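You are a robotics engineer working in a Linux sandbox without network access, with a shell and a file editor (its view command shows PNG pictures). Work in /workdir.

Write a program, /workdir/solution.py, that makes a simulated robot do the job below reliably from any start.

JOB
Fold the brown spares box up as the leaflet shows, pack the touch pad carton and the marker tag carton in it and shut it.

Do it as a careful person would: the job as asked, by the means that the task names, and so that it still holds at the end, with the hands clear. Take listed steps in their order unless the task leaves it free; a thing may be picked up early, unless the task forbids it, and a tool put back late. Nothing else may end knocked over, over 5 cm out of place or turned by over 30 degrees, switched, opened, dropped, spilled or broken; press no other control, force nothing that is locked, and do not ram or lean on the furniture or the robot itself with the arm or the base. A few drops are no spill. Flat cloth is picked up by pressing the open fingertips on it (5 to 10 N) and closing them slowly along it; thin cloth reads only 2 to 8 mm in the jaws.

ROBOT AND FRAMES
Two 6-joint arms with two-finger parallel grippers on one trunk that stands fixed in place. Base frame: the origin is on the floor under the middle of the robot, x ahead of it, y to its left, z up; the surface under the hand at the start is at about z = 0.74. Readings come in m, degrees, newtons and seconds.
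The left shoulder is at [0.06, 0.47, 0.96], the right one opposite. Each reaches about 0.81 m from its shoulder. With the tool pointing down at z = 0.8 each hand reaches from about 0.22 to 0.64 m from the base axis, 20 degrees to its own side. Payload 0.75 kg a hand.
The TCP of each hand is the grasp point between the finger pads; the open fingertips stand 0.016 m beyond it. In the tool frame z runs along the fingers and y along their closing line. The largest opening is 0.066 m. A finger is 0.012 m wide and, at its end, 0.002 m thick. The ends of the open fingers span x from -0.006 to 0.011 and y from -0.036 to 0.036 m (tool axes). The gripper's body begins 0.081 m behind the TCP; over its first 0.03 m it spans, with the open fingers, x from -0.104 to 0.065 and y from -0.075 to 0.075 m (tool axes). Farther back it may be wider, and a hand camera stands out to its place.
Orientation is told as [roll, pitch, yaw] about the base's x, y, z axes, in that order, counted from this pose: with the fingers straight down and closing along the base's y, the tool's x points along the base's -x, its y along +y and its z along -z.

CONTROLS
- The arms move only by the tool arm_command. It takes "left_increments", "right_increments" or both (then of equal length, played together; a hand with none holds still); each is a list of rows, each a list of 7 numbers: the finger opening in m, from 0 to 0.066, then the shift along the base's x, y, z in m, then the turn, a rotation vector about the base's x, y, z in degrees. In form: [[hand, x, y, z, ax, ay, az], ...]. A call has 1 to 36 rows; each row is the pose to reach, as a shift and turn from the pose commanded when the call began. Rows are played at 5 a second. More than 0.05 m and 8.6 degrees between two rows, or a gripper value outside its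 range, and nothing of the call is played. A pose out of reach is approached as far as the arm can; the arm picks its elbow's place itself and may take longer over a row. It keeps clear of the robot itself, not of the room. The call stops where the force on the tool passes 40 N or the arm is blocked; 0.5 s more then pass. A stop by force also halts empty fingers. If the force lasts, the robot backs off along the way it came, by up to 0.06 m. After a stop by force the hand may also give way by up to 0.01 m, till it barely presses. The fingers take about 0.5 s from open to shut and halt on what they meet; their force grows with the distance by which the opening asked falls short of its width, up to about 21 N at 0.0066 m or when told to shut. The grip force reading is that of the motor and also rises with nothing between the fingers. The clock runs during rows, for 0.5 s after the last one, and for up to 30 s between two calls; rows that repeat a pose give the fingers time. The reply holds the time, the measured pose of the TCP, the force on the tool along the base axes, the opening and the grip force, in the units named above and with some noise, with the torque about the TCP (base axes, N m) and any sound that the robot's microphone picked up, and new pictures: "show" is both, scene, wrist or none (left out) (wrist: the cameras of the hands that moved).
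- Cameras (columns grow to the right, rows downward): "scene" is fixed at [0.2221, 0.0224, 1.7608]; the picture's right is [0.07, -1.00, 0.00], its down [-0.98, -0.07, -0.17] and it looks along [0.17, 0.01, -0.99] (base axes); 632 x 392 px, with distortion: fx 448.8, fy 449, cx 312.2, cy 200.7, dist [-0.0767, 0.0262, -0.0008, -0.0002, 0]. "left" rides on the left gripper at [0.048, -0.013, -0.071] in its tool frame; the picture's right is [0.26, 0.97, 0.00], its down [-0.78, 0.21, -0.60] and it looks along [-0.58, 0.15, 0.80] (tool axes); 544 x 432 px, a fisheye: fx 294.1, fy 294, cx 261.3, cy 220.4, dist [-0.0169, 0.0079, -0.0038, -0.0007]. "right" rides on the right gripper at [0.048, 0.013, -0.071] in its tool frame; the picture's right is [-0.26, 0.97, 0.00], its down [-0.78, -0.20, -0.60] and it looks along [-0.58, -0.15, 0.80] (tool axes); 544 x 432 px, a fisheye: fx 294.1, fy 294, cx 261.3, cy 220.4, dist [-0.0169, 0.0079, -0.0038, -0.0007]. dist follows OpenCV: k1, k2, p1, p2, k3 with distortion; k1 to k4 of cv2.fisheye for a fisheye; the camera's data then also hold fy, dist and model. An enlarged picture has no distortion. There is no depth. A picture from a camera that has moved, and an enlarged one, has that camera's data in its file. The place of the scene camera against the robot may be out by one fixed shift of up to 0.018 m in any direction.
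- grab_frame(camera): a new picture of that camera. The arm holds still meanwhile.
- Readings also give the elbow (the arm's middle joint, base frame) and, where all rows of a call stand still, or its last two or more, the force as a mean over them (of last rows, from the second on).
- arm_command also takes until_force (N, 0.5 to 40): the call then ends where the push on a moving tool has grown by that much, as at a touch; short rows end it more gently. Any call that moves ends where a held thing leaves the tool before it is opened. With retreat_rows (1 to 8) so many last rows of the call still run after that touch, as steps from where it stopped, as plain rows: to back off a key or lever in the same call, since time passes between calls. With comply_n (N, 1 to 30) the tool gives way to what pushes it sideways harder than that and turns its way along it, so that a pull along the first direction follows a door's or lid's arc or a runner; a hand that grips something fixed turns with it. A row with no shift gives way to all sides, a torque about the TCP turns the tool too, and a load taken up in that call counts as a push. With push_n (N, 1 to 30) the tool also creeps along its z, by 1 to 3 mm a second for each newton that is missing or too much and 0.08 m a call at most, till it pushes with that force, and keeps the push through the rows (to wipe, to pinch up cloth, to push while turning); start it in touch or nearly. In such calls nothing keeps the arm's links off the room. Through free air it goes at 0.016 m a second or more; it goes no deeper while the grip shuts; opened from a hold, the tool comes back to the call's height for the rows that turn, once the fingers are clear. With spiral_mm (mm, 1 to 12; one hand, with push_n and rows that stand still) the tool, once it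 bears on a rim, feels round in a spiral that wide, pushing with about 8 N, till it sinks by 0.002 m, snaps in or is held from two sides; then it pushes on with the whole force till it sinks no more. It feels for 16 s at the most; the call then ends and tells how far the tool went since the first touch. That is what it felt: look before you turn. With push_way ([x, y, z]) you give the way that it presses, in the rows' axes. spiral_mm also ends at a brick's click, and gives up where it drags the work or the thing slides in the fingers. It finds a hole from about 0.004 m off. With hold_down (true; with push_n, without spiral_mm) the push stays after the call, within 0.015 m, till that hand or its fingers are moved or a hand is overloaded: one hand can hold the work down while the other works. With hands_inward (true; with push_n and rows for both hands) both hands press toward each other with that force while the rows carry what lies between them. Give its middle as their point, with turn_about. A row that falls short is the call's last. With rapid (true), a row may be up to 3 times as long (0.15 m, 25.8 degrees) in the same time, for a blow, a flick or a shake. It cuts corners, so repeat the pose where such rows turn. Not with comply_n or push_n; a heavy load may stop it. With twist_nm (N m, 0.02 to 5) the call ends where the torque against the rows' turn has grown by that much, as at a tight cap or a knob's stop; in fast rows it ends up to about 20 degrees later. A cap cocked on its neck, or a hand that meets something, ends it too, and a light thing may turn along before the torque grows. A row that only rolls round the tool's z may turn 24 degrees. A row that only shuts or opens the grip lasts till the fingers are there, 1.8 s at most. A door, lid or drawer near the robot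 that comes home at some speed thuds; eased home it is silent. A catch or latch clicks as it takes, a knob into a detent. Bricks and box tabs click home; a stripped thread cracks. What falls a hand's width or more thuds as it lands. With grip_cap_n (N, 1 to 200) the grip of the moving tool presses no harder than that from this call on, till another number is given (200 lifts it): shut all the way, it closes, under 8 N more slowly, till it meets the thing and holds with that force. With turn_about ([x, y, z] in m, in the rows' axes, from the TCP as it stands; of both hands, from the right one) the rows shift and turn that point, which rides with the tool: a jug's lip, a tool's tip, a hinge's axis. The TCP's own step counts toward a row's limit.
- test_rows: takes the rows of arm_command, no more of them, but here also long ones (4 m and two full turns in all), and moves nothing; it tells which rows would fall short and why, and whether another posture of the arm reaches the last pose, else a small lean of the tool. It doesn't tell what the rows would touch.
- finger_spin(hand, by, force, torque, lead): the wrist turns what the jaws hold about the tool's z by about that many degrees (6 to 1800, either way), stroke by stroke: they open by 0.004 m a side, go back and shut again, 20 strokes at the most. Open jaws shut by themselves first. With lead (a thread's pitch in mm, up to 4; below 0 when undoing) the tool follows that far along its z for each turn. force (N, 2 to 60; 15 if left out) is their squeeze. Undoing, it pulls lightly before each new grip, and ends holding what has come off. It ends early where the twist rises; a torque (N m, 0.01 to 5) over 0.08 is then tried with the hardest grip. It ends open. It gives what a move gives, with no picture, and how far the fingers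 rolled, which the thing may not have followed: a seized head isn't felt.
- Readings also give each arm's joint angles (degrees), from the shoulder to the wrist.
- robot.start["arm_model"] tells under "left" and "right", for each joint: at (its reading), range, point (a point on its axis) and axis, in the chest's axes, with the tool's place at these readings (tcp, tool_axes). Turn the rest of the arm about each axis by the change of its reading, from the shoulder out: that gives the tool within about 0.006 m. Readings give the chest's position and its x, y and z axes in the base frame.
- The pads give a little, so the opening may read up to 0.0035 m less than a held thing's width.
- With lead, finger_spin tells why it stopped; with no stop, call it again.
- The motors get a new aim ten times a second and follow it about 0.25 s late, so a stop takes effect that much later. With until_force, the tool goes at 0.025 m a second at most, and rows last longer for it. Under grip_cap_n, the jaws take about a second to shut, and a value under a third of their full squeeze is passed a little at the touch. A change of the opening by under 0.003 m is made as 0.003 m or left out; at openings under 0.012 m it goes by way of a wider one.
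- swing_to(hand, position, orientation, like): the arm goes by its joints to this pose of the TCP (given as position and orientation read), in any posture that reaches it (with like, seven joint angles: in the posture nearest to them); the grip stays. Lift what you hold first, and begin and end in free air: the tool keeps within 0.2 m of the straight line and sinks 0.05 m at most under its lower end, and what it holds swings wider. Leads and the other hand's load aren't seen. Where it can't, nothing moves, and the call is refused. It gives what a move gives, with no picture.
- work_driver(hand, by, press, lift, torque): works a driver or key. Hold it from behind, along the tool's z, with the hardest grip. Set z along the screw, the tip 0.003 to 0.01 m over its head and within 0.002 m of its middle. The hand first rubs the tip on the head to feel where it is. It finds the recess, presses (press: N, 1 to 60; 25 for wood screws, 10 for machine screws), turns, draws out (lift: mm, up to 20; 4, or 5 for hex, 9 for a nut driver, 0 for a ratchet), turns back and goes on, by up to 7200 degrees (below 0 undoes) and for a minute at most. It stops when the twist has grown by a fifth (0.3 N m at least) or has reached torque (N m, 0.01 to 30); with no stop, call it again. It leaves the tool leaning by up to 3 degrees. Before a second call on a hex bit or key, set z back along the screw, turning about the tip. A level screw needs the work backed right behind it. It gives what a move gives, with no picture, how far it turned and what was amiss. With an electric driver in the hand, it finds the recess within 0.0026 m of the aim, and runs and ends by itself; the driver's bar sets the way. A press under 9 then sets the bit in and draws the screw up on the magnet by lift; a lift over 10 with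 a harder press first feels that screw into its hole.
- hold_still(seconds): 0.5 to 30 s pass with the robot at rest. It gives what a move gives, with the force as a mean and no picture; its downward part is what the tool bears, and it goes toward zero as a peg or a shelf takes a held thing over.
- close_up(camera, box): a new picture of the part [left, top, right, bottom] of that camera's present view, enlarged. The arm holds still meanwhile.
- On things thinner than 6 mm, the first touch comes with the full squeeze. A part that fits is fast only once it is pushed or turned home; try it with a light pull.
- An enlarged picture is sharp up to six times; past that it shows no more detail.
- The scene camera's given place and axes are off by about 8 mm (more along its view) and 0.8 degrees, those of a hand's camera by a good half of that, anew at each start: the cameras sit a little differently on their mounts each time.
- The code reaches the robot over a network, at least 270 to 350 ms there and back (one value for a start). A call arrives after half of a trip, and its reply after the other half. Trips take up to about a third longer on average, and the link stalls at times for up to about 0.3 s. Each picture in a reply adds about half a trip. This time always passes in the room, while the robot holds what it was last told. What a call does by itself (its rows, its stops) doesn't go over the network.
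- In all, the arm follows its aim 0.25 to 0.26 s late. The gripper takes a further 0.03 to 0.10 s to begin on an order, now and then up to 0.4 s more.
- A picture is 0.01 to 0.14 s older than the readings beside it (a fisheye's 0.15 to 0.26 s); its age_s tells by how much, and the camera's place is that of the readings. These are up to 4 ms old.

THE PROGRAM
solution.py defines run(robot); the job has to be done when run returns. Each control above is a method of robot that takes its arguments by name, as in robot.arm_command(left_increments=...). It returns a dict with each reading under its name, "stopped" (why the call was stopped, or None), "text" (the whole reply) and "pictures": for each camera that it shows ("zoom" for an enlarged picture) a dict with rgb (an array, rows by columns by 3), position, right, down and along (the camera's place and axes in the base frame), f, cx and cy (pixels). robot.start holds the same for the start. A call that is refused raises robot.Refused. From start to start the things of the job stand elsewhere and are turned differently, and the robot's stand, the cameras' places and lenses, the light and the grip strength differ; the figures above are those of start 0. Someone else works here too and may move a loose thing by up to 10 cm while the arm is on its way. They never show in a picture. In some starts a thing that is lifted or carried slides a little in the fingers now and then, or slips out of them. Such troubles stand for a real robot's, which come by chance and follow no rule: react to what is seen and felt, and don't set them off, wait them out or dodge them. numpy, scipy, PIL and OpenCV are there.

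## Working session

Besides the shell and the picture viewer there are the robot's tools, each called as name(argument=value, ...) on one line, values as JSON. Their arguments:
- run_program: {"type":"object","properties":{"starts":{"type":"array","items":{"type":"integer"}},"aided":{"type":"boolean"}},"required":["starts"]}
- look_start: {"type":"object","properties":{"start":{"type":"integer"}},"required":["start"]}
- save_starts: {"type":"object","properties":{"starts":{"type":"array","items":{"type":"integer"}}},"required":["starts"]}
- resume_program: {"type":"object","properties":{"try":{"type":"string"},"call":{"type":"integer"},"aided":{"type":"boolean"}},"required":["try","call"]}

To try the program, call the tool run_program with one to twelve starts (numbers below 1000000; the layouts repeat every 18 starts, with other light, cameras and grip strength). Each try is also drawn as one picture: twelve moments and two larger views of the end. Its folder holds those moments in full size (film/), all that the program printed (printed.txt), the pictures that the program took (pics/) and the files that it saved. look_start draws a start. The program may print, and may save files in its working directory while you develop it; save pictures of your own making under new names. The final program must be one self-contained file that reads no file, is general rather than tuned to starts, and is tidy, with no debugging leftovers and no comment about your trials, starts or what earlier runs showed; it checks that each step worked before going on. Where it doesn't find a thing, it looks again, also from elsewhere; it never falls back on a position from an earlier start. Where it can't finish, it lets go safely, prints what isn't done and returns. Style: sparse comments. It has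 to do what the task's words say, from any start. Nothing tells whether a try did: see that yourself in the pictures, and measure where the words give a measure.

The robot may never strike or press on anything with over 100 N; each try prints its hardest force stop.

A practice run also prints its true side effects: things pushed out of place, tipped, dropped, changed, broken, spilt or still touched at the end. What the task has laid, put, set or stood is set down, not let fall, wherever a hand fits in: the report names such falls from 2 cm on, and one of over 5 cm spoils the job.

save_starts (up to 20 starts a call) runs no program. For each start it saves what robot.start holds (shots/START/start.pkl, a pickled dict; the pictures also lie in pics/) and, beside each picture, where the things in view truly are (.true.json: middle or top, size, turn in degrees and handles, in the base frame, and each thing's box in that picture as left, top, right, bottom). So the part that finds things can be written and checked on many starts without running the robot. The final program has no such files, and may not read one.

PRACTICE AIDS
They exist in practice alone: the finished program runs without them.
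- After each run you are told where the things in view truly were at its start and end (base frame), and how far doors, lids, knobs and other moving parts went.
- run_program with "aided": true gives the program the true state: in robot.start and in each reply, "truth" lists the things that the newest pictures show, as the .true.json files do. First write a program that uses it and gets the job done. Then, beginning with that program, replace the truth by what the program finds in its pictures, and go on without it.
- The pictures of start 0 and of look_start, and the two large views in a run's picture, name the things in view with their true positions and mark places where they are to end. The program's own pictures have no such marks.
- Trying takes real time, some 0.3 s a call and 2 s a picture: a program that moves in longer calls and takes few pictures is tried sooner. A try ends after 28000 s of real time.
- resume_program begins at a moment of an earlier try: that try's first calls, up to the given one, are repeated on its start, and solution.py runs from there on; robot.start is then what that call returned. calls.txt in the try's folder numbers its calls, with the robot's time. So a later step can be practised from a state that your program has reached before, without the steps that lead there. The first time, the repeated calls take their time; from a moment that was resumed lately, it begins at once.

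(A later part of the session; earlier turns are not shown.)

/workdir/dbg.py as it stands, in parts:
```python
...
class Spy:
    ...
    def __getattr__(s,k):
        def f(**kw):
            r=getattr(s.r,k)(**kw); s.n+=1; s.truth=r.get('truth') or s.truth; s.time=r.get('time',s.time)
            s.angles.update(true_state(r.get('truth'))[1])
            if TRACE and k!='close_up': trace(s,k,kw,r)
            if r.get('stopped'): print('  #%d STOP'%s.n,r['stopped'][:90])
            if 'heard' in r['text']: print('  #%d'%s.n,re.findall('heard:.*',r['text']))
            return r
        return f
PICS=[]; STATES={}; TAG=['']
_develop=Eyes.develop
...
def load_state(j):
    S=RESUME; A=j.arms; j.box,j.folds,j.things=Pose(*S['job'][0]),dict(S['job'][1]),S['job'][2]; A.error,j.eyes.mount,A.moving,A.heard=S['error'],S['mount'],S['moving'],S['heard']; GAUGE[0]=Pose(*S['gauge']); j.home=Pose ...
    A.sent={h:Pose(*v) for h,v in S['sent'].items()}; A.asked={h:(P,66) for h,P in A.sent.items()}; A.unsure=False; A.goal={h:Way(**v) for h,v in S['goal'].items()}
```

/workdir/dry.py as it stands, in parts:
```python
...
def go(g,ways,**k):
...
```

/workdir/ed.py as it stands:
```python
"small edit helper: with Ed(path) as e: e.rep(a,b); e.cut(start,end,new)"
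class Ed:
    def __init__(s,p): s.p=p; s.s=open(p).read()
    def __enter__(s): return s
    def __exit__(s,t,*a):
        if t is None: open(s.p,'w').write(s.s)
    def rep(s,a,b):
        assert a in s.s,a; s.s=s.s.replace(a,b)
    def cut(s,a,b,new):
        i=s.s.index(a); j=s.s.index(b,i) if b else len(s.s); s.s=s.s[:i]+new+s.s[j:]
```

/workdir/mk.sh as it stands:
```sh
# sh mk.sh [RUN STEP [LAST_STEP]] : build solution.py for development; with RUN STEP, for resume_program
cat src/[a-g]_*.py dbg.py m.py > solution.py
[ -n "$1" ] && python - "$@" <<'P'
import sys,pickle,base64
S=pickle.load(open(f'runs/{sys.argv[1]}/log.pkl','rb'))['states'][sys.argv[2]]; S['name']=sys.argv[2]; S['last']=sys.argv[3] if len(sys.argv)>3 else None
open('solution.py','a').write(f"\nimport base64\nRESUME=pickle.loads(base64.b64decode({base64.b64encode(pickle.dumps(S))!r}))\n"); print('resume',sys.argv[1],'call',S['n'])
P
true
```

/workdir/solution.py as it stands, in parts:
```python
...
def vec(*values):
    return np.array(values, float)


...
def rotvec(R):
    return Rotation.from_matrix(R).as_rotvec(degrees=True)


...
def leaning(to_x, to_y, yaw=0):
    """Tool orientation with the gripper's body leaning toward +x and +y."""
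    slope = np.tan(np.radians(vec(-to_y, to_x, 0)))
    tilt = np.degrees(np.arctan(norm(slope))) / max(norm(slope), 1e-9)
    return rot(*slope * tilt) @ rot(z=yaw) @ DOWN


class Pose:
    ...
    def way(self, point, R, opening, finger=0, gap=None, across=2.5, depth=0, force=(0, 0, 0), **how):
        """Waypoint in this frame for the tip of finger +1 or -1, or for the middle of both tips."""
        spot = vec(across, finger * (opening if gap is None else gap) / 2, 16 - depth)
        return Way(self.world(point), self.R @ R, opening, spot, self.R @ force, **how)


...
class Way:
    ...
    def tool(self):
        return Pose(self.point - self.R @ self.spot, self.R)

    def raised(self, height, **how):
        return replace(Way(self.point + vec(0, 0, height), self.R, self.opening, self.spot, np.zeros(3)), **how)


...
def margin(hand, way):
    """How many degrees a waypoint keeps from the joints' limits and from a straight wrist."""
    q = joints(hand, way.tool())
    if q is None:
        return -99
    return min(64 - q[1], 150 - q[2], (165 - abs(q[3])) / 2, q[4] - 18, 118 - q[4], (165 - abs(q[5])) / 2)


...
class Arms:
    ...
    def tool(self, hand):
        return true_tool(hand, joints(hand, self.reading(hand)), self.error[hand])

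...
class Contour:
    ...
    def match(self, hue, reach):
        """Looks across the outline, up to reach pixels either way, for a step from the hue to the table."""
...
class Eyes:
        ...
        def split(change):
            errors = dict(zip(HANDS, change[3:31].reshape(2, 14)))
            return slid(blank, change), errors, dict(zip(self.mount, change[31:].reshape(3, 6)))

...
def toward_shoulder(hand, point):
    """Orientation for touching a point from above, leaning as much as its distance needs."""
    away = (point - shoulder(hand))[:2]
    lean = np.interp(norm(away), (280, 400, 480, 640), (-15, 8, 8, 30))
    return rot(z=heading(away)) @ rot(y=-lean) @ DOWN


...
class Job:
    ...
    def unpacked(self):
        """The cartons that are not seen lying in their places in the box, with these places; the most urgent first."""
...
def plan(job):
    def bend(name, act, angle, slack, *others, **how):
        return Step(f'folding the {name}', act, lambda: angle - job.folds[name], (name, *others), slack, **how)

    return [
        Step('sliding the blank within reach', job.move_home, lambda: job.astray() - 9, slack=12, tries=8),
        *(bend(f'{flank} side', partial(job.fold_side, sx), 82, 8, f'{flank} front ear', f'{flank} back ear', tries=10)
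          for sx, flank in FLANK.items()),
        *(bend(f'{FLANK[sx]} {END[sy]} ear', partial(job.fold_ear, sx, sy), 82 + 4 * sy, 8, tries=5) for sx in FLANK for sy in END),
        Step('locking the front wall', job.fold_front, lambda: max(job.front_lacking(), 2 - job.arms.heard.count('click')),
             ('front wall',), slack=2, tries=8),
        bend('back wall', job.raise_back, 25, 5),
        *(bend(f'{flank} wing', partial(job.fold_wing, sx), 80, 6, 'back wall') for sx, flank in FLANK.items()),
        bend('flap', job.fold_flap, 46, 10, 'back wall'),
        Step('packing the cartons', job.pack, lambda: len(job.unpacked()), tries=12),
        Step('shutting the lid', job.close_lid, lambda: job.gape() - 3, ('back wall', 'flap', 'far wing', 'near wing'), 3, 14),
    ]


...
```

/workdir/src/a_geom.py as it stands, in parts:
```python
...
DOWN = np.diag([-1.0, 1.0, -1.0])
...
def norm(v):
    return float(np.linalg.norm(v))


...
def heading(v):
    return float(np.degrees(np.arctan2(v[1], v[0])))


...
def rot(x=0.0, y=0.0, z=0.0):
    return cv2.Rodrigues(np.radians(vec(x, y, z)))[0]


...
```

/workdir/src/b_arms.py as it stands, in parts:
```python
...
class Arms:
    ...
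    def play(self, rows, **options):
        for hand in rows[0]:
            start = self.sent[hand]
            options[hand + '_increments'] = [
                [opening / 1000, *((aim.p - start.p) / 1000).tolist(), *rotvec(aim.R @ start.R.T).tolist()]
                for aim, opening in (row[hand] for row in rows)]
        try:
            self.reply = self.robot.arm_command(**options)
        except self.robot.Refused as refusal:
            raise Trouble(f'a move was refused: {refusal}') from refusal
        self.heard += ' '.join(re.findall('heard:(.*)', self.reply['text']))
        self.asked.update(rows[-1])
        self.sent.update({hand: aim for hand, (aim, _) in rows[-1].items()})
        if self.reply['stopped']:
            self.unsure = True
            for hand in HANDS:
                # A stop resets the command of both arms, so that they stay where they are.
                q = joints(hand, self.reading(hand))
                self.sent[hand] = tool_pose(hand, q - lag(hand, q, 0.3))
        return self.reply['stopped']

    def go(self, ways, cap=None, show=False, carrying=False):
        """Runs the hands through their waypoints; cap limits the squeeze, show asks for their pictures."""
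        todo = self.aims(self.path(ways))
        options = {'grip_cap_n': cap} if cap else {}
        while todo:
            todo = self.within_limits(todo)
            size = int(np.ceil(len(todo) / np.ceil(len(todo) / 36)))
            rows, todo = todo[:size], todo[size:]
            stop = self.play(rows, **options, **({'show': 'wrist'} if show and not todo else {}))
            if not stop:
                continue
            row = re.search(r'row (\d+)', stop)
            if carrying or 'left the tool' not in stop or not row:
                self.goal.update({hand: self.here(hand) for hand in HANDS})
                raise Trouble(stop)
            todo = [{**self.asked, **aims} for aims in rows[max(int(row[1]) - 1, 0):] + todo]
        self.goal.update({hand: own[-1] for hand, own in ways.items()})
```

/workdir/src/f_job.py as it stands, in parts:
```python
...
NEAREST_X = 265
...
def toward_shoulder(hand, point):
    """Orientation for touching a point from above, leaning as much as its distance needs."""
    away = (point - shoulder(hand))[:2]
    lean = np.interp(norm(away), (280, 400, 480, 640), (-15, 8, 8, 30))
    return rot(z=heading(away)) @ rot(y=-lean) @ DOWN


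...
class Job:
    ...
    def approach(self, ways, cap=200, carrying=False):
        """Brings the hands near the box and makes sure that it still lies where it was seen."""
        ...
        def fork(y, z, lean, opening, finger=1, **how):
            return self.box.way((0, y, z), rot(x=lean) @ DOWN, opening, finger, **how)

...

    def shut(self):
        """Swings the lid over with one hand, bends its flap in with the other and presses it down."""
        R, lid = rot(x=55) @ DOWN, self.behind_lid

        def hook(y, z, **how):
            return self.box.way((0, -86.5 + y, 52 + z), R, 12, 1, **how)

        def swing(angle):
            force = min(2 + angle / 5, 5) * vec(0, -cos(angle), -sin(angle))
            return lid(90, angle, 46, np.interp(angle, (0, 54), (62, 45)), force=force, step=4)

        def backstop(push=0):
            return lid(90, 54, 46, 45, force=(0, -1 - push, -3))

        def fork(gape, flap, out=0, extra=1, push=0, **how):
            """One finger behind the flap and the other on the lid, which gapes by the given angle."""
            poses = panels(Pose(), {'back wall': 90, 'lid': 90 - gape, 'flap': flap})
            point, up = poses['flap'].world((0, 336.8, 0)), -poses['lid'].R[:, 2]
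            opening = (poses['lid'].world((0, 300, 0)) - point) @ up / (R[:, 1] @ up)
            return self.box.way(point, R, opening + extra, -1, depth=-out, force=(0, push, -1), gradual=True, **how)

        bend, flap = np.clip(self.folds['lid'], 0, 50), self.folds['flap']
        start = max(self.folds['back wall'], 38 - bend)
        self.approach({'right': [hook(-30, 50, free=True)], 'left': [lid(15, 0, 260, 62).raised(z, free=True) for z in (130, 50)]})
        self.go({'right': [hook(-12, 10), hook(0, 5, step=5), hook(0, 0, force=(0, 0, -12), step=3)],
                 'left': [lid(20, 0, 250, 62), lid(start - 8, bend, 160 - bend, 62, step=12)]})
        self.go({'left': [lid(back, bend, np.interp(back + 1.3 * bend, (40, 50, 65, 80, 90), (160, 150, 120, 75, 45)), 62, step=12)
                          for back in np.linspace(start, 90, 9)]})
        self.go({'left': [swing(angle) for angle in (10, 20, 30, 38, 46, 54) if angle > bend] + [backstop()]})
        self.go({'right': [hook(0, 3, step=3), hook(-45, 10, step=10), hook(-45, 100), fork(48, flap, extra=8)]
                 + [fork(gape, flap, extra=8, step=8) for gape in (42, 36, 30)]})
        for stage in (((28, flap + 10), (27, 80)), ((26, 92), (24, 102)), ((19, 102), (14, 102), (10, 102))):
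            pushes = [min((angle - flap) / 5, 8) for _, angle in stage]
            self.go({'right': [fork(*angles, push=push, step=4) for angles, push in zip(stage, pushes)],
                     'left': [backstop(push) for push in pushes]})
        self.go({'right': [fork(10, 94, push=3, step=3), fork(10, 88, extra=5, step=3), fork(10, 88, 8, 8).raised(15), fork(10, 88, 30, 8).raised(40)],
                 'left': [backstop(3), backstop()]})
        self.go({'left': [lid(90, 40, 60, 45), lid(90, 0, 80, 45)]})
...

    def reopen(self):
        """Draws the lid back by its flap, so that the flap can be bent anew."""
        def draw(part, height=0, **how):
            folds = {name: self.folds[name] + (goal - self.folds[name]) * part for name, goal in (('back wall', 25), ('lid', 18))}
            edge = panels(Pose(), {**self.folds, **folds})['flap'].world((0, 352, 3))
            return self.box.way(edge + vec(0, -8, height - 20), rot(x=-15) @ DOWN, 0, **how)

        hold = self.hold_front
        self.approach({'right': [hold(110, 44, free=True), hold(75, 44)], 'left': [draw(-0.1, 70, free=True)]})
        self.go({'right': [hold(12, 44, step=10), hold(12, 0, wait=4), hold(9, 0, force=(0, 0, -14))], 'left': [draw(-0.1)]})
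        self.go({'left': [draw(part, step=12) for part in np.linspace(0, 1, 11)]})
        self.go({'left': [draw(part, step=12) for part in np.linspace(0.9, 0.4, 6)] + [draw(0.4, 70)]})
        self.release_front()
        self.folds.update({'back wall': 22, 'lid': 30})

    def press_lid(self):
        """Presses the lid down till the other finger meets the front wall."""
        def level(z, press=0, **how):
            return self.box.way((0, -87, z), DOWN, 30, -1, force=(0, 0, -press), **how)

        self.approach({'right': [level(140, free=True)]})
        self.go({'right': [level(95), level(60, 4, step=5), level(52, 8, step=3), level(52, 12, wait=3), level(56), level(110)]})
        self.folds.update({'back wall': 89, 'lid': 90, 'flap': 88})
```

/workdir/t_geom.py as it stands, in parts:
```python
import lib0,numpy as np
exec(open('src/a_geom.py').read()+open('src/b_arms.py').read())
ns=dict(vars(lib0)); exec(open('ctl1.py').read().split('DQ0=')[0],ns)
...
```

```bash
cd /workdir && sed -n 158,167p runs/056_start17/trace.txt | cut -c1-100; python - <<'E'
from ed import Ed
with Ed('dbg.py') as e:
    e.rep("            if 'heard' in r['text']:","            if k=='arm_command' and not r.get('stopped') and not re.match(r'[^\\n]*\\ntime',r['text']) or k=='arm_command' and len(r['text'].split('\\n')[0])>PLAIN[0]: print('  #%d TEXT'%s.n,r['text'].split('time:')[0][:400])\n            if 'heard' in r['text']:")
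    e.rep("PICS=[];","PLAIN=[0]; PICS=[];")
E
sh mk.sh 056_start17 19 packing; python - <<'E'
s=open('/workdir/solution.py').read()
s=s.replace("len(job.unpacked()), tries=12","len(job.unpacked()), tries=1")
open('/workdir/solution.py','w').write(s)
E
```

```text
#155 t666 pack [397.7  38.5   0.4] R[34.5 -4.2  8.6] o50.9 F[-10 -12   8] 
#156 t669 pack [399.5  37.8   0.9] R[35.9 -1.3 97.9] o56.9 F[ 2  3 -7] 
#157 t674 pack. [399.4  37.8   0.9] L[-68.5 330.1 308.5] o66.0 F[6 0 1] R[ -79.3 -244.2  245.6] o66.
== pack #158 [400.   37.4   1. ] 
-- state 17
#159 t682 pack [399.2  37.9   0.8] L[-93.5 464.3 260.5] o66.0 F[7 1 4] R[-108.1 -538.3  258. ] o66.0
#160 t682 pack [399.2  37.9   0.8] 
#162 t698 pack [399.3  37.9   0.9] R[-173.9 -277.6   32.1] o0.0 F[1 0 4] 
#163 t703 pack [399.3  37.9   0.9] R[ -56.7 -281.1  117.2] o0.0 F[ 2  1 -7] 
#164 t706 pack. [399.3  37.8   0.9] L[-66.6 330.1 310.1] o66.0 F[-5 -1 -3] R[-119.2 -246.3  258.1] o
resume 056_start17 call 172
```

```bash
cd /workdir && sh mk.sh 056_start17 17 packing; sed -i 's/len(job.unpacked()), tries=12/len(job.unpacked()), tries=1/' solution.py
```

```text
resume 056_start17 call 158
```

resume_program(try="056_start17", call=158, aided=true)

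```text
start 17: the program ran to its end; ended at 715 s after 10 calls; force stops 0; side effects: none; picture: runs/057_start17/film.png
truly, at the start (base frame, m): brown spares box middle [0.339, 0.039, 0.741], turned 26.0 degrees; touch pad carton middle [0.492, -0.244, 0.749], turned -71.0 degrees; brown spares box inside top [0.339, 0.04, 0.743], turned 26.0 degrees; marker tag carton middle [0.233, -0.246, 0.749], turned 28.0 degrees; brown spares box left side middle [0.24, -0.01, 0.741], turned to 0.0 degrees (shut 90.0, open 0.0); tennis ball middle [0.292, -0.426, 0.777], turned -55.0 degrees; brown spares box left front ear middle [0.293, -0.116, 0.741], turned to -0.0 degrees (shut 90.0, open 0.0); brown spares box front wall middle [0.391, -0.065, 0.741], turned to -0.0 degrees (shut 90.0, open 0.0); brown spares box left back ear middle [0.189, 0.093, 0.741], turned to 0.0 degrees (shut 90.0, open 0.0); brown spares box back wall middle [0.288, 0.142, 0.741], turned to -0.0 degrees (shut 90.0, open 0.0); brown spares box wall top middle [0.403, -0.089, 0.741], turned to -0.0 degrees (shut 90.0, open 0.0); brown spares box right side middle [0.439, 0.088, 0.741], turned to 0.0 degrees (shut 90.0, open 0.0); small black dish middle [0.292, -0.426, 0.75], turned -55.0 degrees; brown spares box inner wall middle [0.415, -0.114, 0.741], turned to 0.0 degrees (shut 90.0, open 0.0); brown spares box right front ear middle [0.491, -0.017, 0.741], turned to -0.0 degrees (shut 90.0, open 0.0); brown spares box right back ear middle [0.387, 0.191, 0.741], turned to 0.0 degrees (shut 90.0, open 0.0)
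truly, at the end (base frame, m): brown spares box middle [0.399, 0.039, 0.741], turned 1.0 degrees; touch pad carton middle [0.431, 0.038, 0.752], turned -178.0 degrees; brown spares box inside top [0.399, 0.041, 0.743], turned 1.0 degrees; marker tag carton middle [0.233, -0.246, 0.749], turned 28.0 degrees; brown spares box lid flap middle [0.393, 0.311, 0.889], turned to 54.8 degrees (shut 90.0, open 0.0); brown spares box left lid wing middle [0.311, 0.231, 0.836], turned to 85.1 degrees (shut 90.0, open 0.0); brown spares box lid middle [0.394, 0.241, 0.819], turned to 0.7 degrees (shut 90.0, open 0.0); tennis ball middle [0.292, -0.426, 0.777], turned -55.0 degrees; brown spares box right lid wing middle [0.478, 0.234, 0.836], turned to 85.1 degrees (shut 90.0, open 0.0); brown spares box wall top middle [0.401, -0.05, 0.79], turned to 82.0 degrees (shut 90.0, open 0.0); small black dish middle [0.292, -0.426, 0.75], turned -55.0 degrees; brown spares box front wall middle [0.401, -0.053, 0.766], turned to 89.5 degrees (shut 90.0, open 0.0); brown spares box inner wall middle [0.401, -0.046, 0.767], turned to 97.0 degrees (shut 90.0, open 0.0); brown spares box left side middle [0.312, 0.037, 0.766], turned to 90.0 degrees (shut 90.0, open 0.0); brown spares box back wall middle [0.396, 0.15, 0.755], turned to 34.6 degrees (shut 90.0, open 0.0); brown spares box left back ear middle [0.337, 0.126, 0.765], turned to 89.3 degrees (shut 90.0, open 0.0)
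truly, parts that move: brown spares box left side turns from 90 (shut) to 0 (open) degrees: 0 at the start, 0 to 147.6 on the way, 90 at the end; brown spares box left front ear turns from 90 (shut) to 0 (open) degrees: -0 at the start, -31.7 to 151.9 on the way, 89.6 at the end; brown spares box front wall turns from 90 (shut) to 0 (open) degrees: -0 at the start, -0 to 90.2 on the way, 89.5 at the end; brown spares box left back ear turns from 90 (shut) to 0 (open) degrees: 0 at the start, -31.6 to 153.5 on the way, 89.3 at the end; brown spares box back wall turns from 90 (shut) to 0 (open) degrees: -0 at the start, -2.3 to 89.9 on the way, 34.6 at the end; brown spares box wall top turns from 90 (shut) to 0 (open) degrees: -0 at the start, -0 to 97.9 on the way, 82 at the end; brown spares box right side turns from 90 (shut) to 0 (open) degrees: 0 at the start, 0 to 148.7 on the way, 88.8 at the end; brown spares box inner wall turns from 90 (shut) to 0 (open) degrees: 0 at the start, 0 to 109.4 on the way, 97 at the end
  #159 TEXT 
  #161 TEXT 
  #164 TEXT 
  #165 TEXT 
  #166 TEXT 
Stopping, since packing the cartons did not succeed. Not done: packing the cartons, shutting the lid.
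  #168 TEXT 
tries
1
== pack #167 [399.9  37.4   1. ]
```

```bash
cd /workdir && python - <<'E'
from ed import Ed
with Ed('dbg.py') as e:
    e.cut("            if k=='arm_command' and not r.get('stopped') and","            if 'heard' in r['text']:","            odd=[l for l in r['text'].split('\\n') if l.strip() and not re.match(r'time|left_|right_|chest|heard|stopped|pictures?:',l)] if k in ('arm_command','swing_to') else []\n            if odd: print('  #%d TEXT'%s.n,' | '.join(odd)[:500])\n")
    e.rep("PLAIN=[0]; ","")
E
sh mk.sh 056_start17 17 packing; sed -i 's/len(job.unpacked()), tries=12/len(job.unpacked()), tries=1/' solution.py; cat runs/057_start17/trace.txt | cut -c1-150
```

```text
resume 056_start17 call 158
-- state 0
#159 t676 cal. [399.4  37.9   0.9] L[-67.7 330.3 309.4] o66.0 F[-6 -1 -4] R[ -77.9 -245.1  247.3] o66.0 F[-7 -4 -3] Ns=90 Fs=89 NF=90 fw=90 wt=82 iw=9
== cal #160 [400.   37.5   1. ] 
-- state 1
#161 t684 pack [399.2  37.9   0.8] L[-92.1 464.1 259.6] o66.0 F[8 0 3] R[-105.9 -536.3  259.6] o66.0 F[ 8 -1  2] 
#162 t684 pack [399.2  37.9   0.8] 
#164 t700 pack [399.3  37.9   0.9] R[-173.1 -282.2   29.4] o0.0 F[2 1 4] NB=89
#165 t705 pack [399.3  37.9   0.9] R[ -56.9 -283.6  115.3] o0.0 F[ 0 -1 -7] 
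#166 t708 pack. [399.3  37.8   0.9] L[-67.4 332.  310.1] o66.0 F[-2  0 -2] R[-118.6 -247.4  254. ] o65.8 F[ 6  4 -1] 
== pack #167 [399.9  37.4   1. ] 
#168 t715 pack [399.3  37.8   0.9] L[-68.6 356.8 351.4] o66.0 F[-3 -1 -5] R[-158.8 -274.1  305.1] o65.8 F[ 1  2 -6] 
```

resume_program(try="056_start17", call=158, aided=true)

```text
start 17: the program ran to its end; ended at 715 s after 10 calls; force stops 0; side effects: none; picture: runs/058_start17/film.png
truly, at the start (base frame, m): brown spares box middle [0.339, 0.039, 0.741], turned 26.0 degrees; touch pad carton middle [0.492, -0.244, 0.749], turned -71.0 degrees; brown spares box inside top [0.339, 0.04, 0.743], turned 26.0 degrees; marker tag carton middle [0.233, -0.246, 0.749], turned 28.0 degrees; brown spares box left side middle [0.24, -0.01, 0.741], turned to 0.0 degrees (shut 90.0, open 0.0); tennis ball middle [0.292, -0.426, 0.777], turned -55.0 degrees; brown spares box left front ear middle [0.293, -0.116, 0.741], turned to -0.0 degrees (shut 90.0, open 0.0); brown spares box front wall middle [0.391, -0.065, 0.741], turned to -0.0 degrees (shut 90.0, open 0.0); brown spares box left back ear middle [0.189, 0.093, 0.741], turned to 0.0 degrees (shut 90.0, open 0.0); brown spares box back wall middle [0.288, 0.142, 0.741], turned to -0.0 degrees (shut 90.0, open 0.0); brown spares box wall top middle [0.403, -0.089, 0.741], turned to -0.0 degrees (shut 90.0, open 0.0); brown spares box right side middle [0.439, 0.088, 0.741], turned to 0.0 degrees (shut 90.0, open 0.0); small black dish middle [0.292, -0.426, 0.75], turned -55.0 degrees; brown spares box inner wall middle [0.415, -0.114, 0.741], turned to 0.0 degrees (shut 90.0, open 0.0); brown spares box right front ear middle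 [0.491, -0.017, 0.741], turned to -0.0 degrees (shut 90.0, open 0.0); brown spares box right back ear middle [0.387, 0.191, 0.741], turned to 0.0 degrees (shut 90.0, open 0.0)
truly, at the end (base frame, m): brown spares box middle [0.399, 0.039, 0.741], turned 1.0 degrees; touch pad carton middle [0.431, 0.038, 0.752], turned -178.0 degrees; brown spares box inside top [0.399, 0.041, 0.743], turned 1.0 degrees; marker tag carton middle [0.233, -0.246, 0.749], turned 28.0 degrees; brown spares box lid flap middle [0.393, 0.311, 0.889], turned to 54.8 degrees (shut 90.0, open 0.0); brown spares box left lid wing middle [0.311, 0.231, 0.836], turned to 85.1 degrees (shut 90.0, open 0.0); tennis ball middle [0.292, -0.426, 0.777], turned -55.0 degrees; brown spares box lid middle [0.394, 0.241, 0.819], turned to 0.7 degrees (shut 90.0, open 0.0); brown spares box right lid wing middle [0.478, 0.234, 0.836], turned to 85.1 degrees (shut 90.0, open 0.0); small black dish middle [0.292, -0.426, 0.75], turned -55.0 degrees; brown spares box wall top middle [0.401, -0.05, 0.79], turned to 82.0 degrees (shut 90.0, open 0.0); brown spares box front wall middle [0.401, -0.053, 0.766], turned to 89.5 degrees (shut 90.0, open 0.0); brown spares box inner wall middle [0.401, -0.046, 0.767], turned to 97.0 degrees (shut 90.0, open 0.0); brown spares box left side middle [0.312, 0.037, 0.766], turned to 90.0 degrees (shut 90.0, open 0.0); brown spares box back wall middle [0.396, 0.15, 0.755], turned to 34.6 degrees (shut 90.0, open 0.0); brown spares box left back ear middle [0.337, 0.126, 0.765], turned to 89.3 degrees (shut 90.0, open 0.0)
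truly, parts that move: brown spares box left side turns from 90 (shut) to 0 (open) degrees: 0 at the start, 0 to 90 on the way, 90 at the end; brown spares box left front ear turns from 90 (shut) to 0 (open) degrees: -0 at the start, -0 to -0 on the way, -0 at the end; brown spares box front wall turns from 90 (shut) to 0 (open) degrees: -0 at the start, -0 to 89.5 on the way, 89.5 at the end; brown spares box left back ear turns from 90 (shut) to 0 (open) degrees: 0 at the start, 0 to 89.3 on the way, 89.3 at the end; brown spares box back wall turns from 90 (shut) to 0 (open) degrees: -0 at the start, -0 to 34.6 on the way, 34.6 at the end; brown spares box wall top turns from 90 (shut) to 0 (open) degrees: -0 at the start, -0 to 82 on the way, 82 at the end; brown spares box right side turns from 90 (shut) to 0 (open) degrees: 0 at the start, 0 to 88.8 on the way, 88.8 at the end; brown spares box inner wall turns from 90 (shut) to 0 (open) degrees: 0 at the start, 0 to 97 on the way, 97 at the end
  #159 TEXT left joints allow a turn about the tool's z of: [170.0, -180.0] | right joints allow a turn about the tool's z of: [150.0, -190.0]
  #161 TEXT left joints allow a turn about the tool's z of: [150.0, -190.0] | right joints allow a turn about the tool's z of: [190.0, -160.0]
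  #164 TEXT right hand out of reach, approached as far as the arm can: row 14 (row 14: the arm would meet the robot's body; short by 0.005 m and 0.0 degrees) | right joints allow a turn about the tool's z of: [170.0, -170.0]
  #165 TEXT right joints allow a turn about the tool's z of: [170.0, -170.0]
  #166 TEXT left joints allow a turn about the tool's z of: [170.0, -180.0] | right joints allow a turn about the tool's z of: [160.0, -190.0]
Stopping, since packing the cartons did not succeed. Not done: packing the cartons, shutting the lid.
  #168 TEXT left joints allow a turn about the tool's z of: [170.0, -180.0] | right joints allow a turn about the tool's z of: [160.0, -180.0]
tries
1
== pack #167 [400.   37.6   1. ]
```

```bash
cd /workdir && sed -i "s/r'time|left_|right_|chest|heard|stopped|pictures?:'/r'time|left_|right_|chest|heard|stopped|pictures?:|\\\\w+ joints allow'/" dbg.py && grep -n "joints allow" dbg.py | cut -c1-200; sh mk.sh 056_start17 17 packing; cat >> solution.py <<'E'
def run(robot):
    j=Job(Spy(robot)); load_state(j); A=j.arms; S=A.sent['right']
    for name,f in (('ts',lambda p:toward_shoulder('right',p)),('l0',lambda p:leaning(0,0,0)),('l15',lambda p:leaning(15,0,0)),('l25',lambda p:leaning(25,0,0)),('l35',lambda p:leaning(35,0,0)),('l25y50',lambda p:leaning(25,0,50)),('l25y90',lambda p:leaning(25,0,90)),('l35y50',lambda p:leaning(35,0,50))):
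        out=[]
        for y in (-246,-140):
          for x in (190,205,220,235,250,265):
            p=vec(x,y,756); w=Pose().way(p,f(p),0); T=w.tool(); U=w.raised(100).tool()
            rows=[[0,*((P.p-S.p)/1e3).tolist(),*rotvec(P.R@S.R.T).tolist()] for P in (U,T)]
            t=robot.test_rows(right_increments=rows)['text']
            out.append('%d:%s/%d'%(x,'body' if 'body' in t else 'short' if 'short by' in t else 'ok',margin('right',w)))
        print(name,*out)
    print(t[:300])
E
```

```text
33:            odd=[l for l in r['text'].split('\n') if l.strip() and not re.match(r'time|left_|right_|chest|heard|stopped|pictures?:|\w+ joints allow',l)] if k in ('arm_command','swing_to') else []
resume 056_start17 call 158
```

resume_program(try="056_start17", call=158)

```text
start 17: the program ran to its end; ended at 706 s after 96 calls; force stops 0; side effects: none; picture: runs/059_start17/film.png
truly, at the start (base frame, m): brown spares box middle [0.339, 0.039, 0.741], turned 26.0 degrees; touch pad carton middle [0.492, -0.244, 0.749], turned -71.0 degrees; brown spares box inside top [0.339, 0.04, 0.743], turned 26.0 degrees; marker tag carton middle [0.233, -0.246, 0.749], turned 28.0 degrees; brown spares box left side middle [0.24, -0.01, 0.741], turned to 0.0 degrees (shut 90.0, open 0.0); tennis ball middle [0.292, -0.426, 0.777], turned -55.0 degrees; brown spares box left front ear middle [0.293, -0.116, 0.741], turned to -0.0 degrees (shut 90.0, open 0.0); brown spares box front wall middle [0.391, -0.065, 0.741], turned to -0.0 degrees (shut 90.0, open 0.0); brown spares box left back ear middle [0.189, 0.093, 0.741], turned to 0.0 degrees (shut 90.0, open 0.0); brown spares box back wall middle [0.288, 0.142, 0.741], turned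 to -0.0 degrees (shut 90.0, open 0.0); brown spares box wall top middle [0.403, -0.089, 0.741], turned to -0.0 degrees (shut 90.0, open 0.0); brown spares box right side middle [0.439, 0.088, 0.741], turned to 0.0 degrees (shut 90.0, open 0.0); small black dish middle [0.292, -0.426, 0.75], turned -55.0 degrees; brown spares box inner wall middle [0.415, -0.114, 0.741], turned to 0.0 degrees (shut 90.0, open 0.0); brown spares box right front ear middle [0.491, -0.017, 0.741], turned to -0.0 degrees (shut 90.0, open 0.0); brown spares box right back ear middle [0.387, 0.191, 0.741], turned to 0.0 degrees (shut 90.0, open 0.0)
truly, at the end (base frame, m): brown spares box middle [0.399, 0.039, 0.741], turned 1.0 degrees; touch pad carton middle [0.431, 0.038, 0.752], turned -178.0 degrees; brown spares box inside top [0.399, 0.041, 0.743], turned 1.0 degrees; marker tag carton middle [0.233, -0.246, 0.749], turned 28.0 degrees; brown spares box lid flap middle [0.393, 0.311, 0.889], turned to 54.8 degrees (shut 90.0, open 0.0); brown spares box left lid wing middle [0.311, 0.231, 0.836], turned to 85.1 degrees (shut 90.0, open 0.0); brown spares box wall top middle [0.401, -0.05, 0.79], turned to 82.0 degrees (shut 90.0, open 0.0); brown spares box lid middle [0.394, 0.241, 0.819], turned to 0.7 degrees (shut 90.0, open 0.0); brown spares box front wall middle [0.401, -0.053, 0.766], turned to 89.5 degrees (shut 90.0, open 0.0); brown spares box inner wall middle [0.401, -0.046, 0.767], turned to 97.0 degrees (shut 90.0, open 0.0); tennis ball middle [0.292, -0.426, 0.777], turned -55.0 degrees; brown spares box right lid wing middle [0.478, 0.234, 0.836], turned to 85.1 degrees (shut 90.0, open 0.0); small black dish middle [0.292, -0.426, 0.75], turned -55.0 degrees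; brown spares box left side middle [0.312, 0.037, 0.766], turned to 90.0 degrees (shut 90.0, open 0.0); brown spares box right side middle [0.486, 0.041, 0.766], turned to 88.8 degrees (shut 90.0, open 0.0); brown spares box back wall middle [0.396, 0.15, 0.755], turned to 34.6 degrees (shut 90.0, open 0.0)
truly, parts that move: brown spares box left side turns from 90 (shut) to 0 (open) degrees: 0 at the start, 0 to 90 on the way, 90 at the end; brown spares box left front ear turns from 90 (shut) to 0 (open) degrees: -0 at the start, -0 to -0 on the way, -0 at the end; brown spares box front wall turns from 90 (shut) to 0 (open) degrees: -0 at the start, -0 to 89.5 on the way, 89.5 at the end; brown spares box left back ear turns from 90 (shut) to 0 (open) degrees: 0 at the start, 0 to 0 on the way, 0 at the end; brown spares box back wall turns from 90 (shut) to 0 (open) degrees: -0 at the start, -0 to 34.6 on the way, 34.6 at the end; brown spares box wall top turns from 90 (shut) to 0 (open) degrees: -0 at the start, -0 to 82 on the way, 82 at the end; brown spares box right side turns from 90 (shut) to 0 (open) degrees: 0 at the start, 0 to 88.8 on the way, 88.8 at the end; brown spares box inner wall turns from 90 (shut) to 0 (open) degrees: 0 at the start, 0 to 97 on the way, 97 at the end
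ts 190:body/21 205:body/23 220:body/25 235:ok/26 250:ok/27 265:ok/27 190:body/20 205:body/19 220:body/18 235:body/17 250:ok/16 265:ok/14
l0 190:body/8 205:ok/9 220:ok/10 235:ok/11 250:ok/12 265:ok/13 190:body/19 205:ok/19 220:ok/20 235:ok/21 250:ok/22 265:ok/23
l15 190:ok/16 205:ok/18 220:ok/20 235:ok/23 250:ok/25 265:ok/28 190:ok/29 205:ok/30 220:ok/32 235:ok/33 250:ok/32 265:ok/30
l25 190:ok/21 205:ok/24 220:ok/26 235:ok/29 250:ok/32 265:ok/34 190:ok/32 205:ok/31 220:ok/29 235:ok/28 250:ok/27 265:ok/26
l35 190:ok/27 205:ok/29 220:ok/32 235:ok/31 250:ok/30 265:ok/29 190:ok/27 205:ok/25 220:ok/24 235:ok/23 250:ok/22 265:ok/20
l25y50 190:body/21 205:body/24 220:ok/26 235:ok/29 250:ok/32 265:ok/34 190:body/31 205:body/30 220:ok/29 235:ok/28 250:ok/27 265:ok/26
l25y90 190:body/21 205:body/24 220:ok/26 235:ok/29 250:ok/31 265:ok/34 190:body/32 205:body/31 220:ok/30 235:ok/28 250:ok/27 265:ok/26
l35y50 190:body/27 205:body/30 220:ok/32 235:ok/31 250:ok/30 265:ok/29 190:body/26 205:body/25 220:ok/24 235:ok/23 250:ok/22 265:ok/20
every row is in reach
```

```bash
cd /workdir && python - <<'E'
from ed import Ed
with Ed('src/b_arms.py') as e:
    e.rep("""        if self.reply['stopped']:
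            self.unsure = True""","""        stop = self.reply['stopped'] or 'out of reach' in self.reply['text'] and 'an arm fell short of its aim'
        if stop:
            self.unsure = True""")
    e.rep("        return self.reply['stopped']\n","        return stop\n")
    e.rep("        self.goal.update({hand: own[-1] for hand, own in ways.items()})\n","""        self.goal.update({hand: own[-1] for hand, own in ways.items()})
        self.unsure |= show and any(norm(self.tool(hand).p - self.goal[hand].tool().p) > 12 for hand in ways)
""")
with Ed('src/f_job.py') as e:
    e.rep('''    """Orientation for touching a point from above, leaning as much as its distance needs."""''','''    """Orientation for touching a point from above, leaning as its distance needs and away from the trunk."""''')
    e.rep("    return rot(z=heading(away)) @ rot(y=-lean) @ DOWN\n","    return rot(z=heading(away)) @ rot(y=-lean) @ DOWN if point[0] > NEAREST_X else leaning(20, 0)\n")
    e.cut("    def shut(self):","        def swing(angle):",'''    def on_lid(self, z, press=0, lean=0, **how):
        """One finger on the lid and the other over the front wall."""
        return self.box.way((0, -57, z), rot(x=lean) @ DOWN, 30, 1, force=(0, 0, -press), **how)

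    def shut(self):
        """Swings the lid over with one hand, bends its flap in with the other and presses it down."""
        R, lid = rot(x=45) @ DOWN, self.behind_lid

        def hook(y, z, **how):
            return self.box.way((0, -86.5 + y, 52 + z), rot(x=55) @ DOWN, 12, 1, **how)

''')
    e.rep("def fork(gape, flap, out=0, extra=1, push=0, **how):","def fork(gape, flap, extra=7, push=0, **how):")
    e.rep("-1, depth=-out, force=(0, push, -1)","-1, force=(0, push, -1)")
    e.rep("start = max(self.folds['back wall'], 38 - bend)","start = np.clip(self.folds['back wall'], 38 - bend, 55)")
    e.cut("        self.go({'right': [hook(0, 3, step=3)","    def reopen(self):",'''        self.go({'right': [hook(0, 3, step=3), hook(-45, 10, step=10), hook(-45, 100), fork(48, flap)]
                 + [fork(gape, flap, step=8) for gape in (42, 36, 30)]})
        for stage in (((28, flap + 10), (27, 80)), ((26, 92), (24, 102, 5)), ((19, 102, 1), (14, 102, 1), (10, 102, 1))):
            pushes = [min((shape[1] - flap) / 5, 8) for shape in stage]
            self.go({'right': [fork(*shape, push=push, step=4) for shape, push in zip(stage, pushes)],
                     'left': [backstop(push) for push in pushes]})
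        self.go({'right': [self.on_lid(z, 4, lean, step=3, gradual=True) for z, lean in ((75, 33), (71, 18), (64, 0))],
                 'left': [backstop(3), backstop()]})
        self.press_home()
        self.go({'left': [lid(90, 40, 60, 45), lid(90, 0, 80, 45)]})

''')
    e.cut("    def press_lid(self):","\n\x00" ,"") if False else None
s=open('src/f_job.py').read()
s=s[:s.index("    def press_lid(self):")]+'''    def press_lid(self):
        self.approach({'right': [self.on_lid(140, free=True)]})
        self.go({'right': [self.on_lid(95), self.on_lid(60, 4, step=5)]})
        self.press_home()

    def press_home(self):
        """Presses the lid down till the other finger meets the front wall."""
        self.go({'right': [self.on_lid(52, 8, step=3), self.on_lid(52, 12, wait=3), self.on_lid(56), self.on_lid(110)]})
        self.folds.update({'back wall': 88, 'lid': 91, 'flap': 88})


'''
open('src/f_job.py','w').write(s)
E
sh mk.sh; python dry.py 17 2>&1 | cut -c1-200;  sh mk.sh 056_start14 20
```

```text
17 fetch marker tag carton [ 233. -246.  740.] [ 450. -240.  848.]
17 The box is folded, packed and shut. tries 12211111111131 
resume 056_start14 call 180
```

resume_program(try="056_start14", call=180, aided=true)

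```text
start 14: the program ran to its end; ended at 837 s after 16 calls; force stops 0; side effects: none; picture: runs/060_start14/film.png
truly, at the start (base frame, m): brown spares box middle [0.397, 0.082, 0.741], turned 64.0 degrees; touch pad carton middle [0.555, -0.218, 0.749], turned 45.0 degrees; brown spares box inside top [0.396, 0.083, 0.743], turned 64.0 degrees; marker tag carton middle [0.589, -0.059, 0.749], turned -31.0 degrees; brown spares box right side middle [0.447, 0.181, 0.741], turned to 0.0 degrees (shut 90.0, open 0.0); brown spares box right back ear middle [0.343, 0.232, 0.741], turned to 0.0 degrees (shut 90.0, open 0.0); brown spares box back wall middle [0.294, 0.134, 0.741], turned to -0.0 degrees (shut 90.0, open 0.0); brown spares box right front ear middle [0.552, 0.129, 0.741], turned to -0.0 degrees (shut 90.0, open 0.0); brown spares box front wall middle [0.501, 0.03, 0.741], turned to -0.0 degrees (shut 90.0, open 0.0); brown spares box left side middle [0.348, -0.017, 0.741], turned to 0.0 degrees (shut 90.0, open 0.0); brown spares box right lid wing middle [0.237, 0.274, 0.741], turned to 0.0 degrees (shut 90.0, open 0.0); brown spares box left back ear middle [0.245, 0.034, 0.741], turned to 0.0 degrees (shut 90.0, open 0.0); brown spares box lid middle [0.195, 0.183, 0.741], turned to 0.0 degrees (shut 90.0, open 0.0); brown spares box wall top middle [0.525, 0.018, 0.741], turned to -0.0 degrees (shut 90.0, open 0.0); brown spares box inner wall middle [0.55, 0.006, 0.741], turned to 0.0 degrees (shut 90.0, open 0.0); brown spares box left front ear middle [0.453, -0.069, 0.741], turned to -0.0 degrees (shut 90.0, open 0.0)
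truly, at the end (base frame, m): brown spares box middle [0.399, 0.032, 0.741], turned 0.0 degrees; brown spares box inside top [0.399, 0.033, 0.743], turned 0.0 degrees; brown spares box wall top middle [0.399, -0.057, 0.79], turned to 82.1 degrees (shut 90.0, open 0.0); brown spares box front wall middle [0.399, -0.06, 0.766], turned to 89.5 degrees (shut 90.0, open 0.0); brown spares box lid flap middle [0.399, -0.049, 0.77], turned to 87.1 degrees (shut 90.0, open 0.0); brown spares box inner wall middle [0.399, -0.053, 0.767], turned to 96.9 degrees (shut 90.0, open 0.0); brown spares box lid middle [0.399, 0.039, 0.79], turned to 92.5 degrees (shut 90.0, open 0.0); brown spares box left lid wing middle [0.316, 0.035, 0.771], turned to 87.8 degrees (shut 90.0, open 0.0); brown spares box left side middle [0.312, 0.031, 0.766], turned to 89.9 degrees (shut 90.0, open 0.0); box leaflet middle [0.624, 0.387, 0.873], turned -56.0 degrees; brown spares box right lid wing middle [0.482, 0.036, 0.771], turned to 87.7 degrees (shut 90.0, open 0.0); brown spares box right side middle [0.486, 0.032, 0.766], turned to 89.2 degrees (shut 90.0, open 0.0); brown spares box back wall middle [0.398, 0.124, 0.766], turned to 87.3 degrees (shut 90.0, open 0.0)
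truly, parts that move: brown spares box right side turns from 90 (shut) to 0 (open) degrees: 0 at the start, 0 to 148.4 on the way, 89.2 at the end; brown spares box right back ear turns from 90 (shut) to 0 (open) degrees: 0 at the start, -34.4 to 157.3 on the way, 89.4 at the end; brown spares box back wall turns from 90 (shut) to 0 (open) degrees: -0 at the start, -2.4 to 90.5 on the way, 87.3 at the end; brown spares box right front ear turns from 90 (shut) to 0 (open) degrees: -0 at the start, -34.5 to 156.4 on the way, 89.6 at the end; brown spares box front wall turns from 90 (shut) to 0 (open) degrees: -0 at the start, -0 to 90.6 on the way, 89.5 at the end; brown spares box left side turns from 90 (shut) to 0 (open) degrees: 0 at the start, 0 to 146.5 on the way, 89.9 at the end; brown spares box right lid wing turns from 90 (shut) to 0 (open) degrees: 0 at the start, 0 to 144.6 on the way, 87.7 at the end; brown spares box left back ear turns from 90 (shut) to 0 (open) degrees: 0 at the start, -27.9 to 153.9 on the way, 89.4 at the end
  #189 STOP stopped in row 7 (right hand): the held thing left the tool; the commanded pose is now the
The box is folded, packed and shut.
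tries
1
== close_lid #196 [397.6  33.    0.3] bw=88 lid=95 Nw=92 Fw=78 fl=99 ERR fl+12 Fw-10 Nw+4
```

```bash
cd /workdir && cut -c1-190 runs/060_start14/trace.txt
```

```text
-- state 0
-- state 1
#181 t793 close_lid [397.9  35.1   1. ] L[-27.8 400.8 102.9] o55.8 F[3 1 4] R[  -0.5 -119.3   96.6] o11.8 F[-5 -3  4] Ns=90 Fs=89 NF=90 FF=90 NB=89 FB=89 fw=90 wt=82 iw=97 bw=33 lid=2 Nw=87 
#182 t797 close_lid [397.8  35.    1. ] L[ -8.8 284.3  74.7] o55.8 F[-7  1  4] R[ -0.8 -90.5  46.9] o12.8 F[-5 -6 13] FF=91 Fw=85
#183 t803 close_lid [398.1  35.2   0.9] L[  1.5 107.6  69.2] o55.8 F[-6  5  6] fw=91 bw=87 lid=7
#184 t807 close_lid [398.   35.2   0.9] L[ 1.1 77.5 57.3] o56.0 F[-5  6  5] bw=90 lid=53 Nw=88 Fw=86
#185 t813 close_lid [398.   34.4   0.9] R[  1.2 -70.3 138.8] o27.7 F[1 1 5] fw=90 lid=60
#186 t815 close_lid [397.   36.3   0.9] L[-1.2 72.2 56.7] o56.0 F[ 7 -2 -6] R[  1.5 -66.3 124.1] o33.7 F[-6 -8  3] FF=90 lid=62 fl=78
#187 t817 close_lid [396.7  35.4   0.3] L[-2.  72.4 57.8] o56.4 F[-2  6 -5] R[ -0.  -56.1 113.4] o31.3 F[-5 -8  5] fl=109
#188 t821 close_lid [395.4  34.3  -0.1] L[-1.5 72.  59. ] o56.4 F[ 0  4 -4] R[ -1.1 -63.2  69.5] o30.6 F[ 1 -3  5] lid=78 fl=113
#189 t824 close_lid [396.7  33.3   0.3] L[-1.1 74.3 59.6] o55.8 F[0 1 0] R[  0.5 -68.5  65.6] o29.9 F[4 4 0] bw=89 lid=84 fl=94
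#190 t826 close_lid [396.7  33.2   0.3] L[-0.7 75.8 58.9] o55.8 F[-2  0 -2] R[  1.7 -71.4  61.4] o29.9 F[ -9 -11   2] bw=88 lid=88 fl=90
#191 t829 close_lid [396.7  33.1   0.3] R[  3.1 -69.9 109.2] o29.9 F[ 3  3 -6] lid=92 Fw=88 fl=87
#192 t830 close_lid [396.9  33.2   0.4] L[  4.8 114.5 108.7] o55.8 F[ 9 -6 -6] 
#193 t834 close_lid. [396.8  33.2   0.4] L[-65.7 335.1 309.7] o65.8 F[ 4 -1 -4] R[ -72.5 -243.   246.1] o65.9 F[9 5 1] 
#194 t835 close_lid. [396.8  33.2   0.4] 
#195 t836 close_lid. [396.8  33.2   0.4] 
== close_lid #196 [397.6  33.    0.3] bw=88 lid=95 Nw=92 Fw=78 fl=99 ERR fl+12 Fw-10 Nw+4
```

```bash
cd /workdir && python - <<'E'
from ed import Ed
with Ed('src/f_job.py') as e:
    e.rep("self.box.way((0, -57, z), rot(x=lean) @ DOWN, 30, 1,","self.box.way((0, -52, z), rot(x=lean) @ DOWN, 36, 1,")
    e.rep("self.on_lid(z, 4, lean, step=3, gradual=True) for z, lean in ((75, 33), (71, 18), (64, 0))","self.on_lid(z, 4, lean, step=3) for z, lean in ((76, 33), (71, 18), (64, 0))")
E
sh mk.sh
```

```text
(no output)
```

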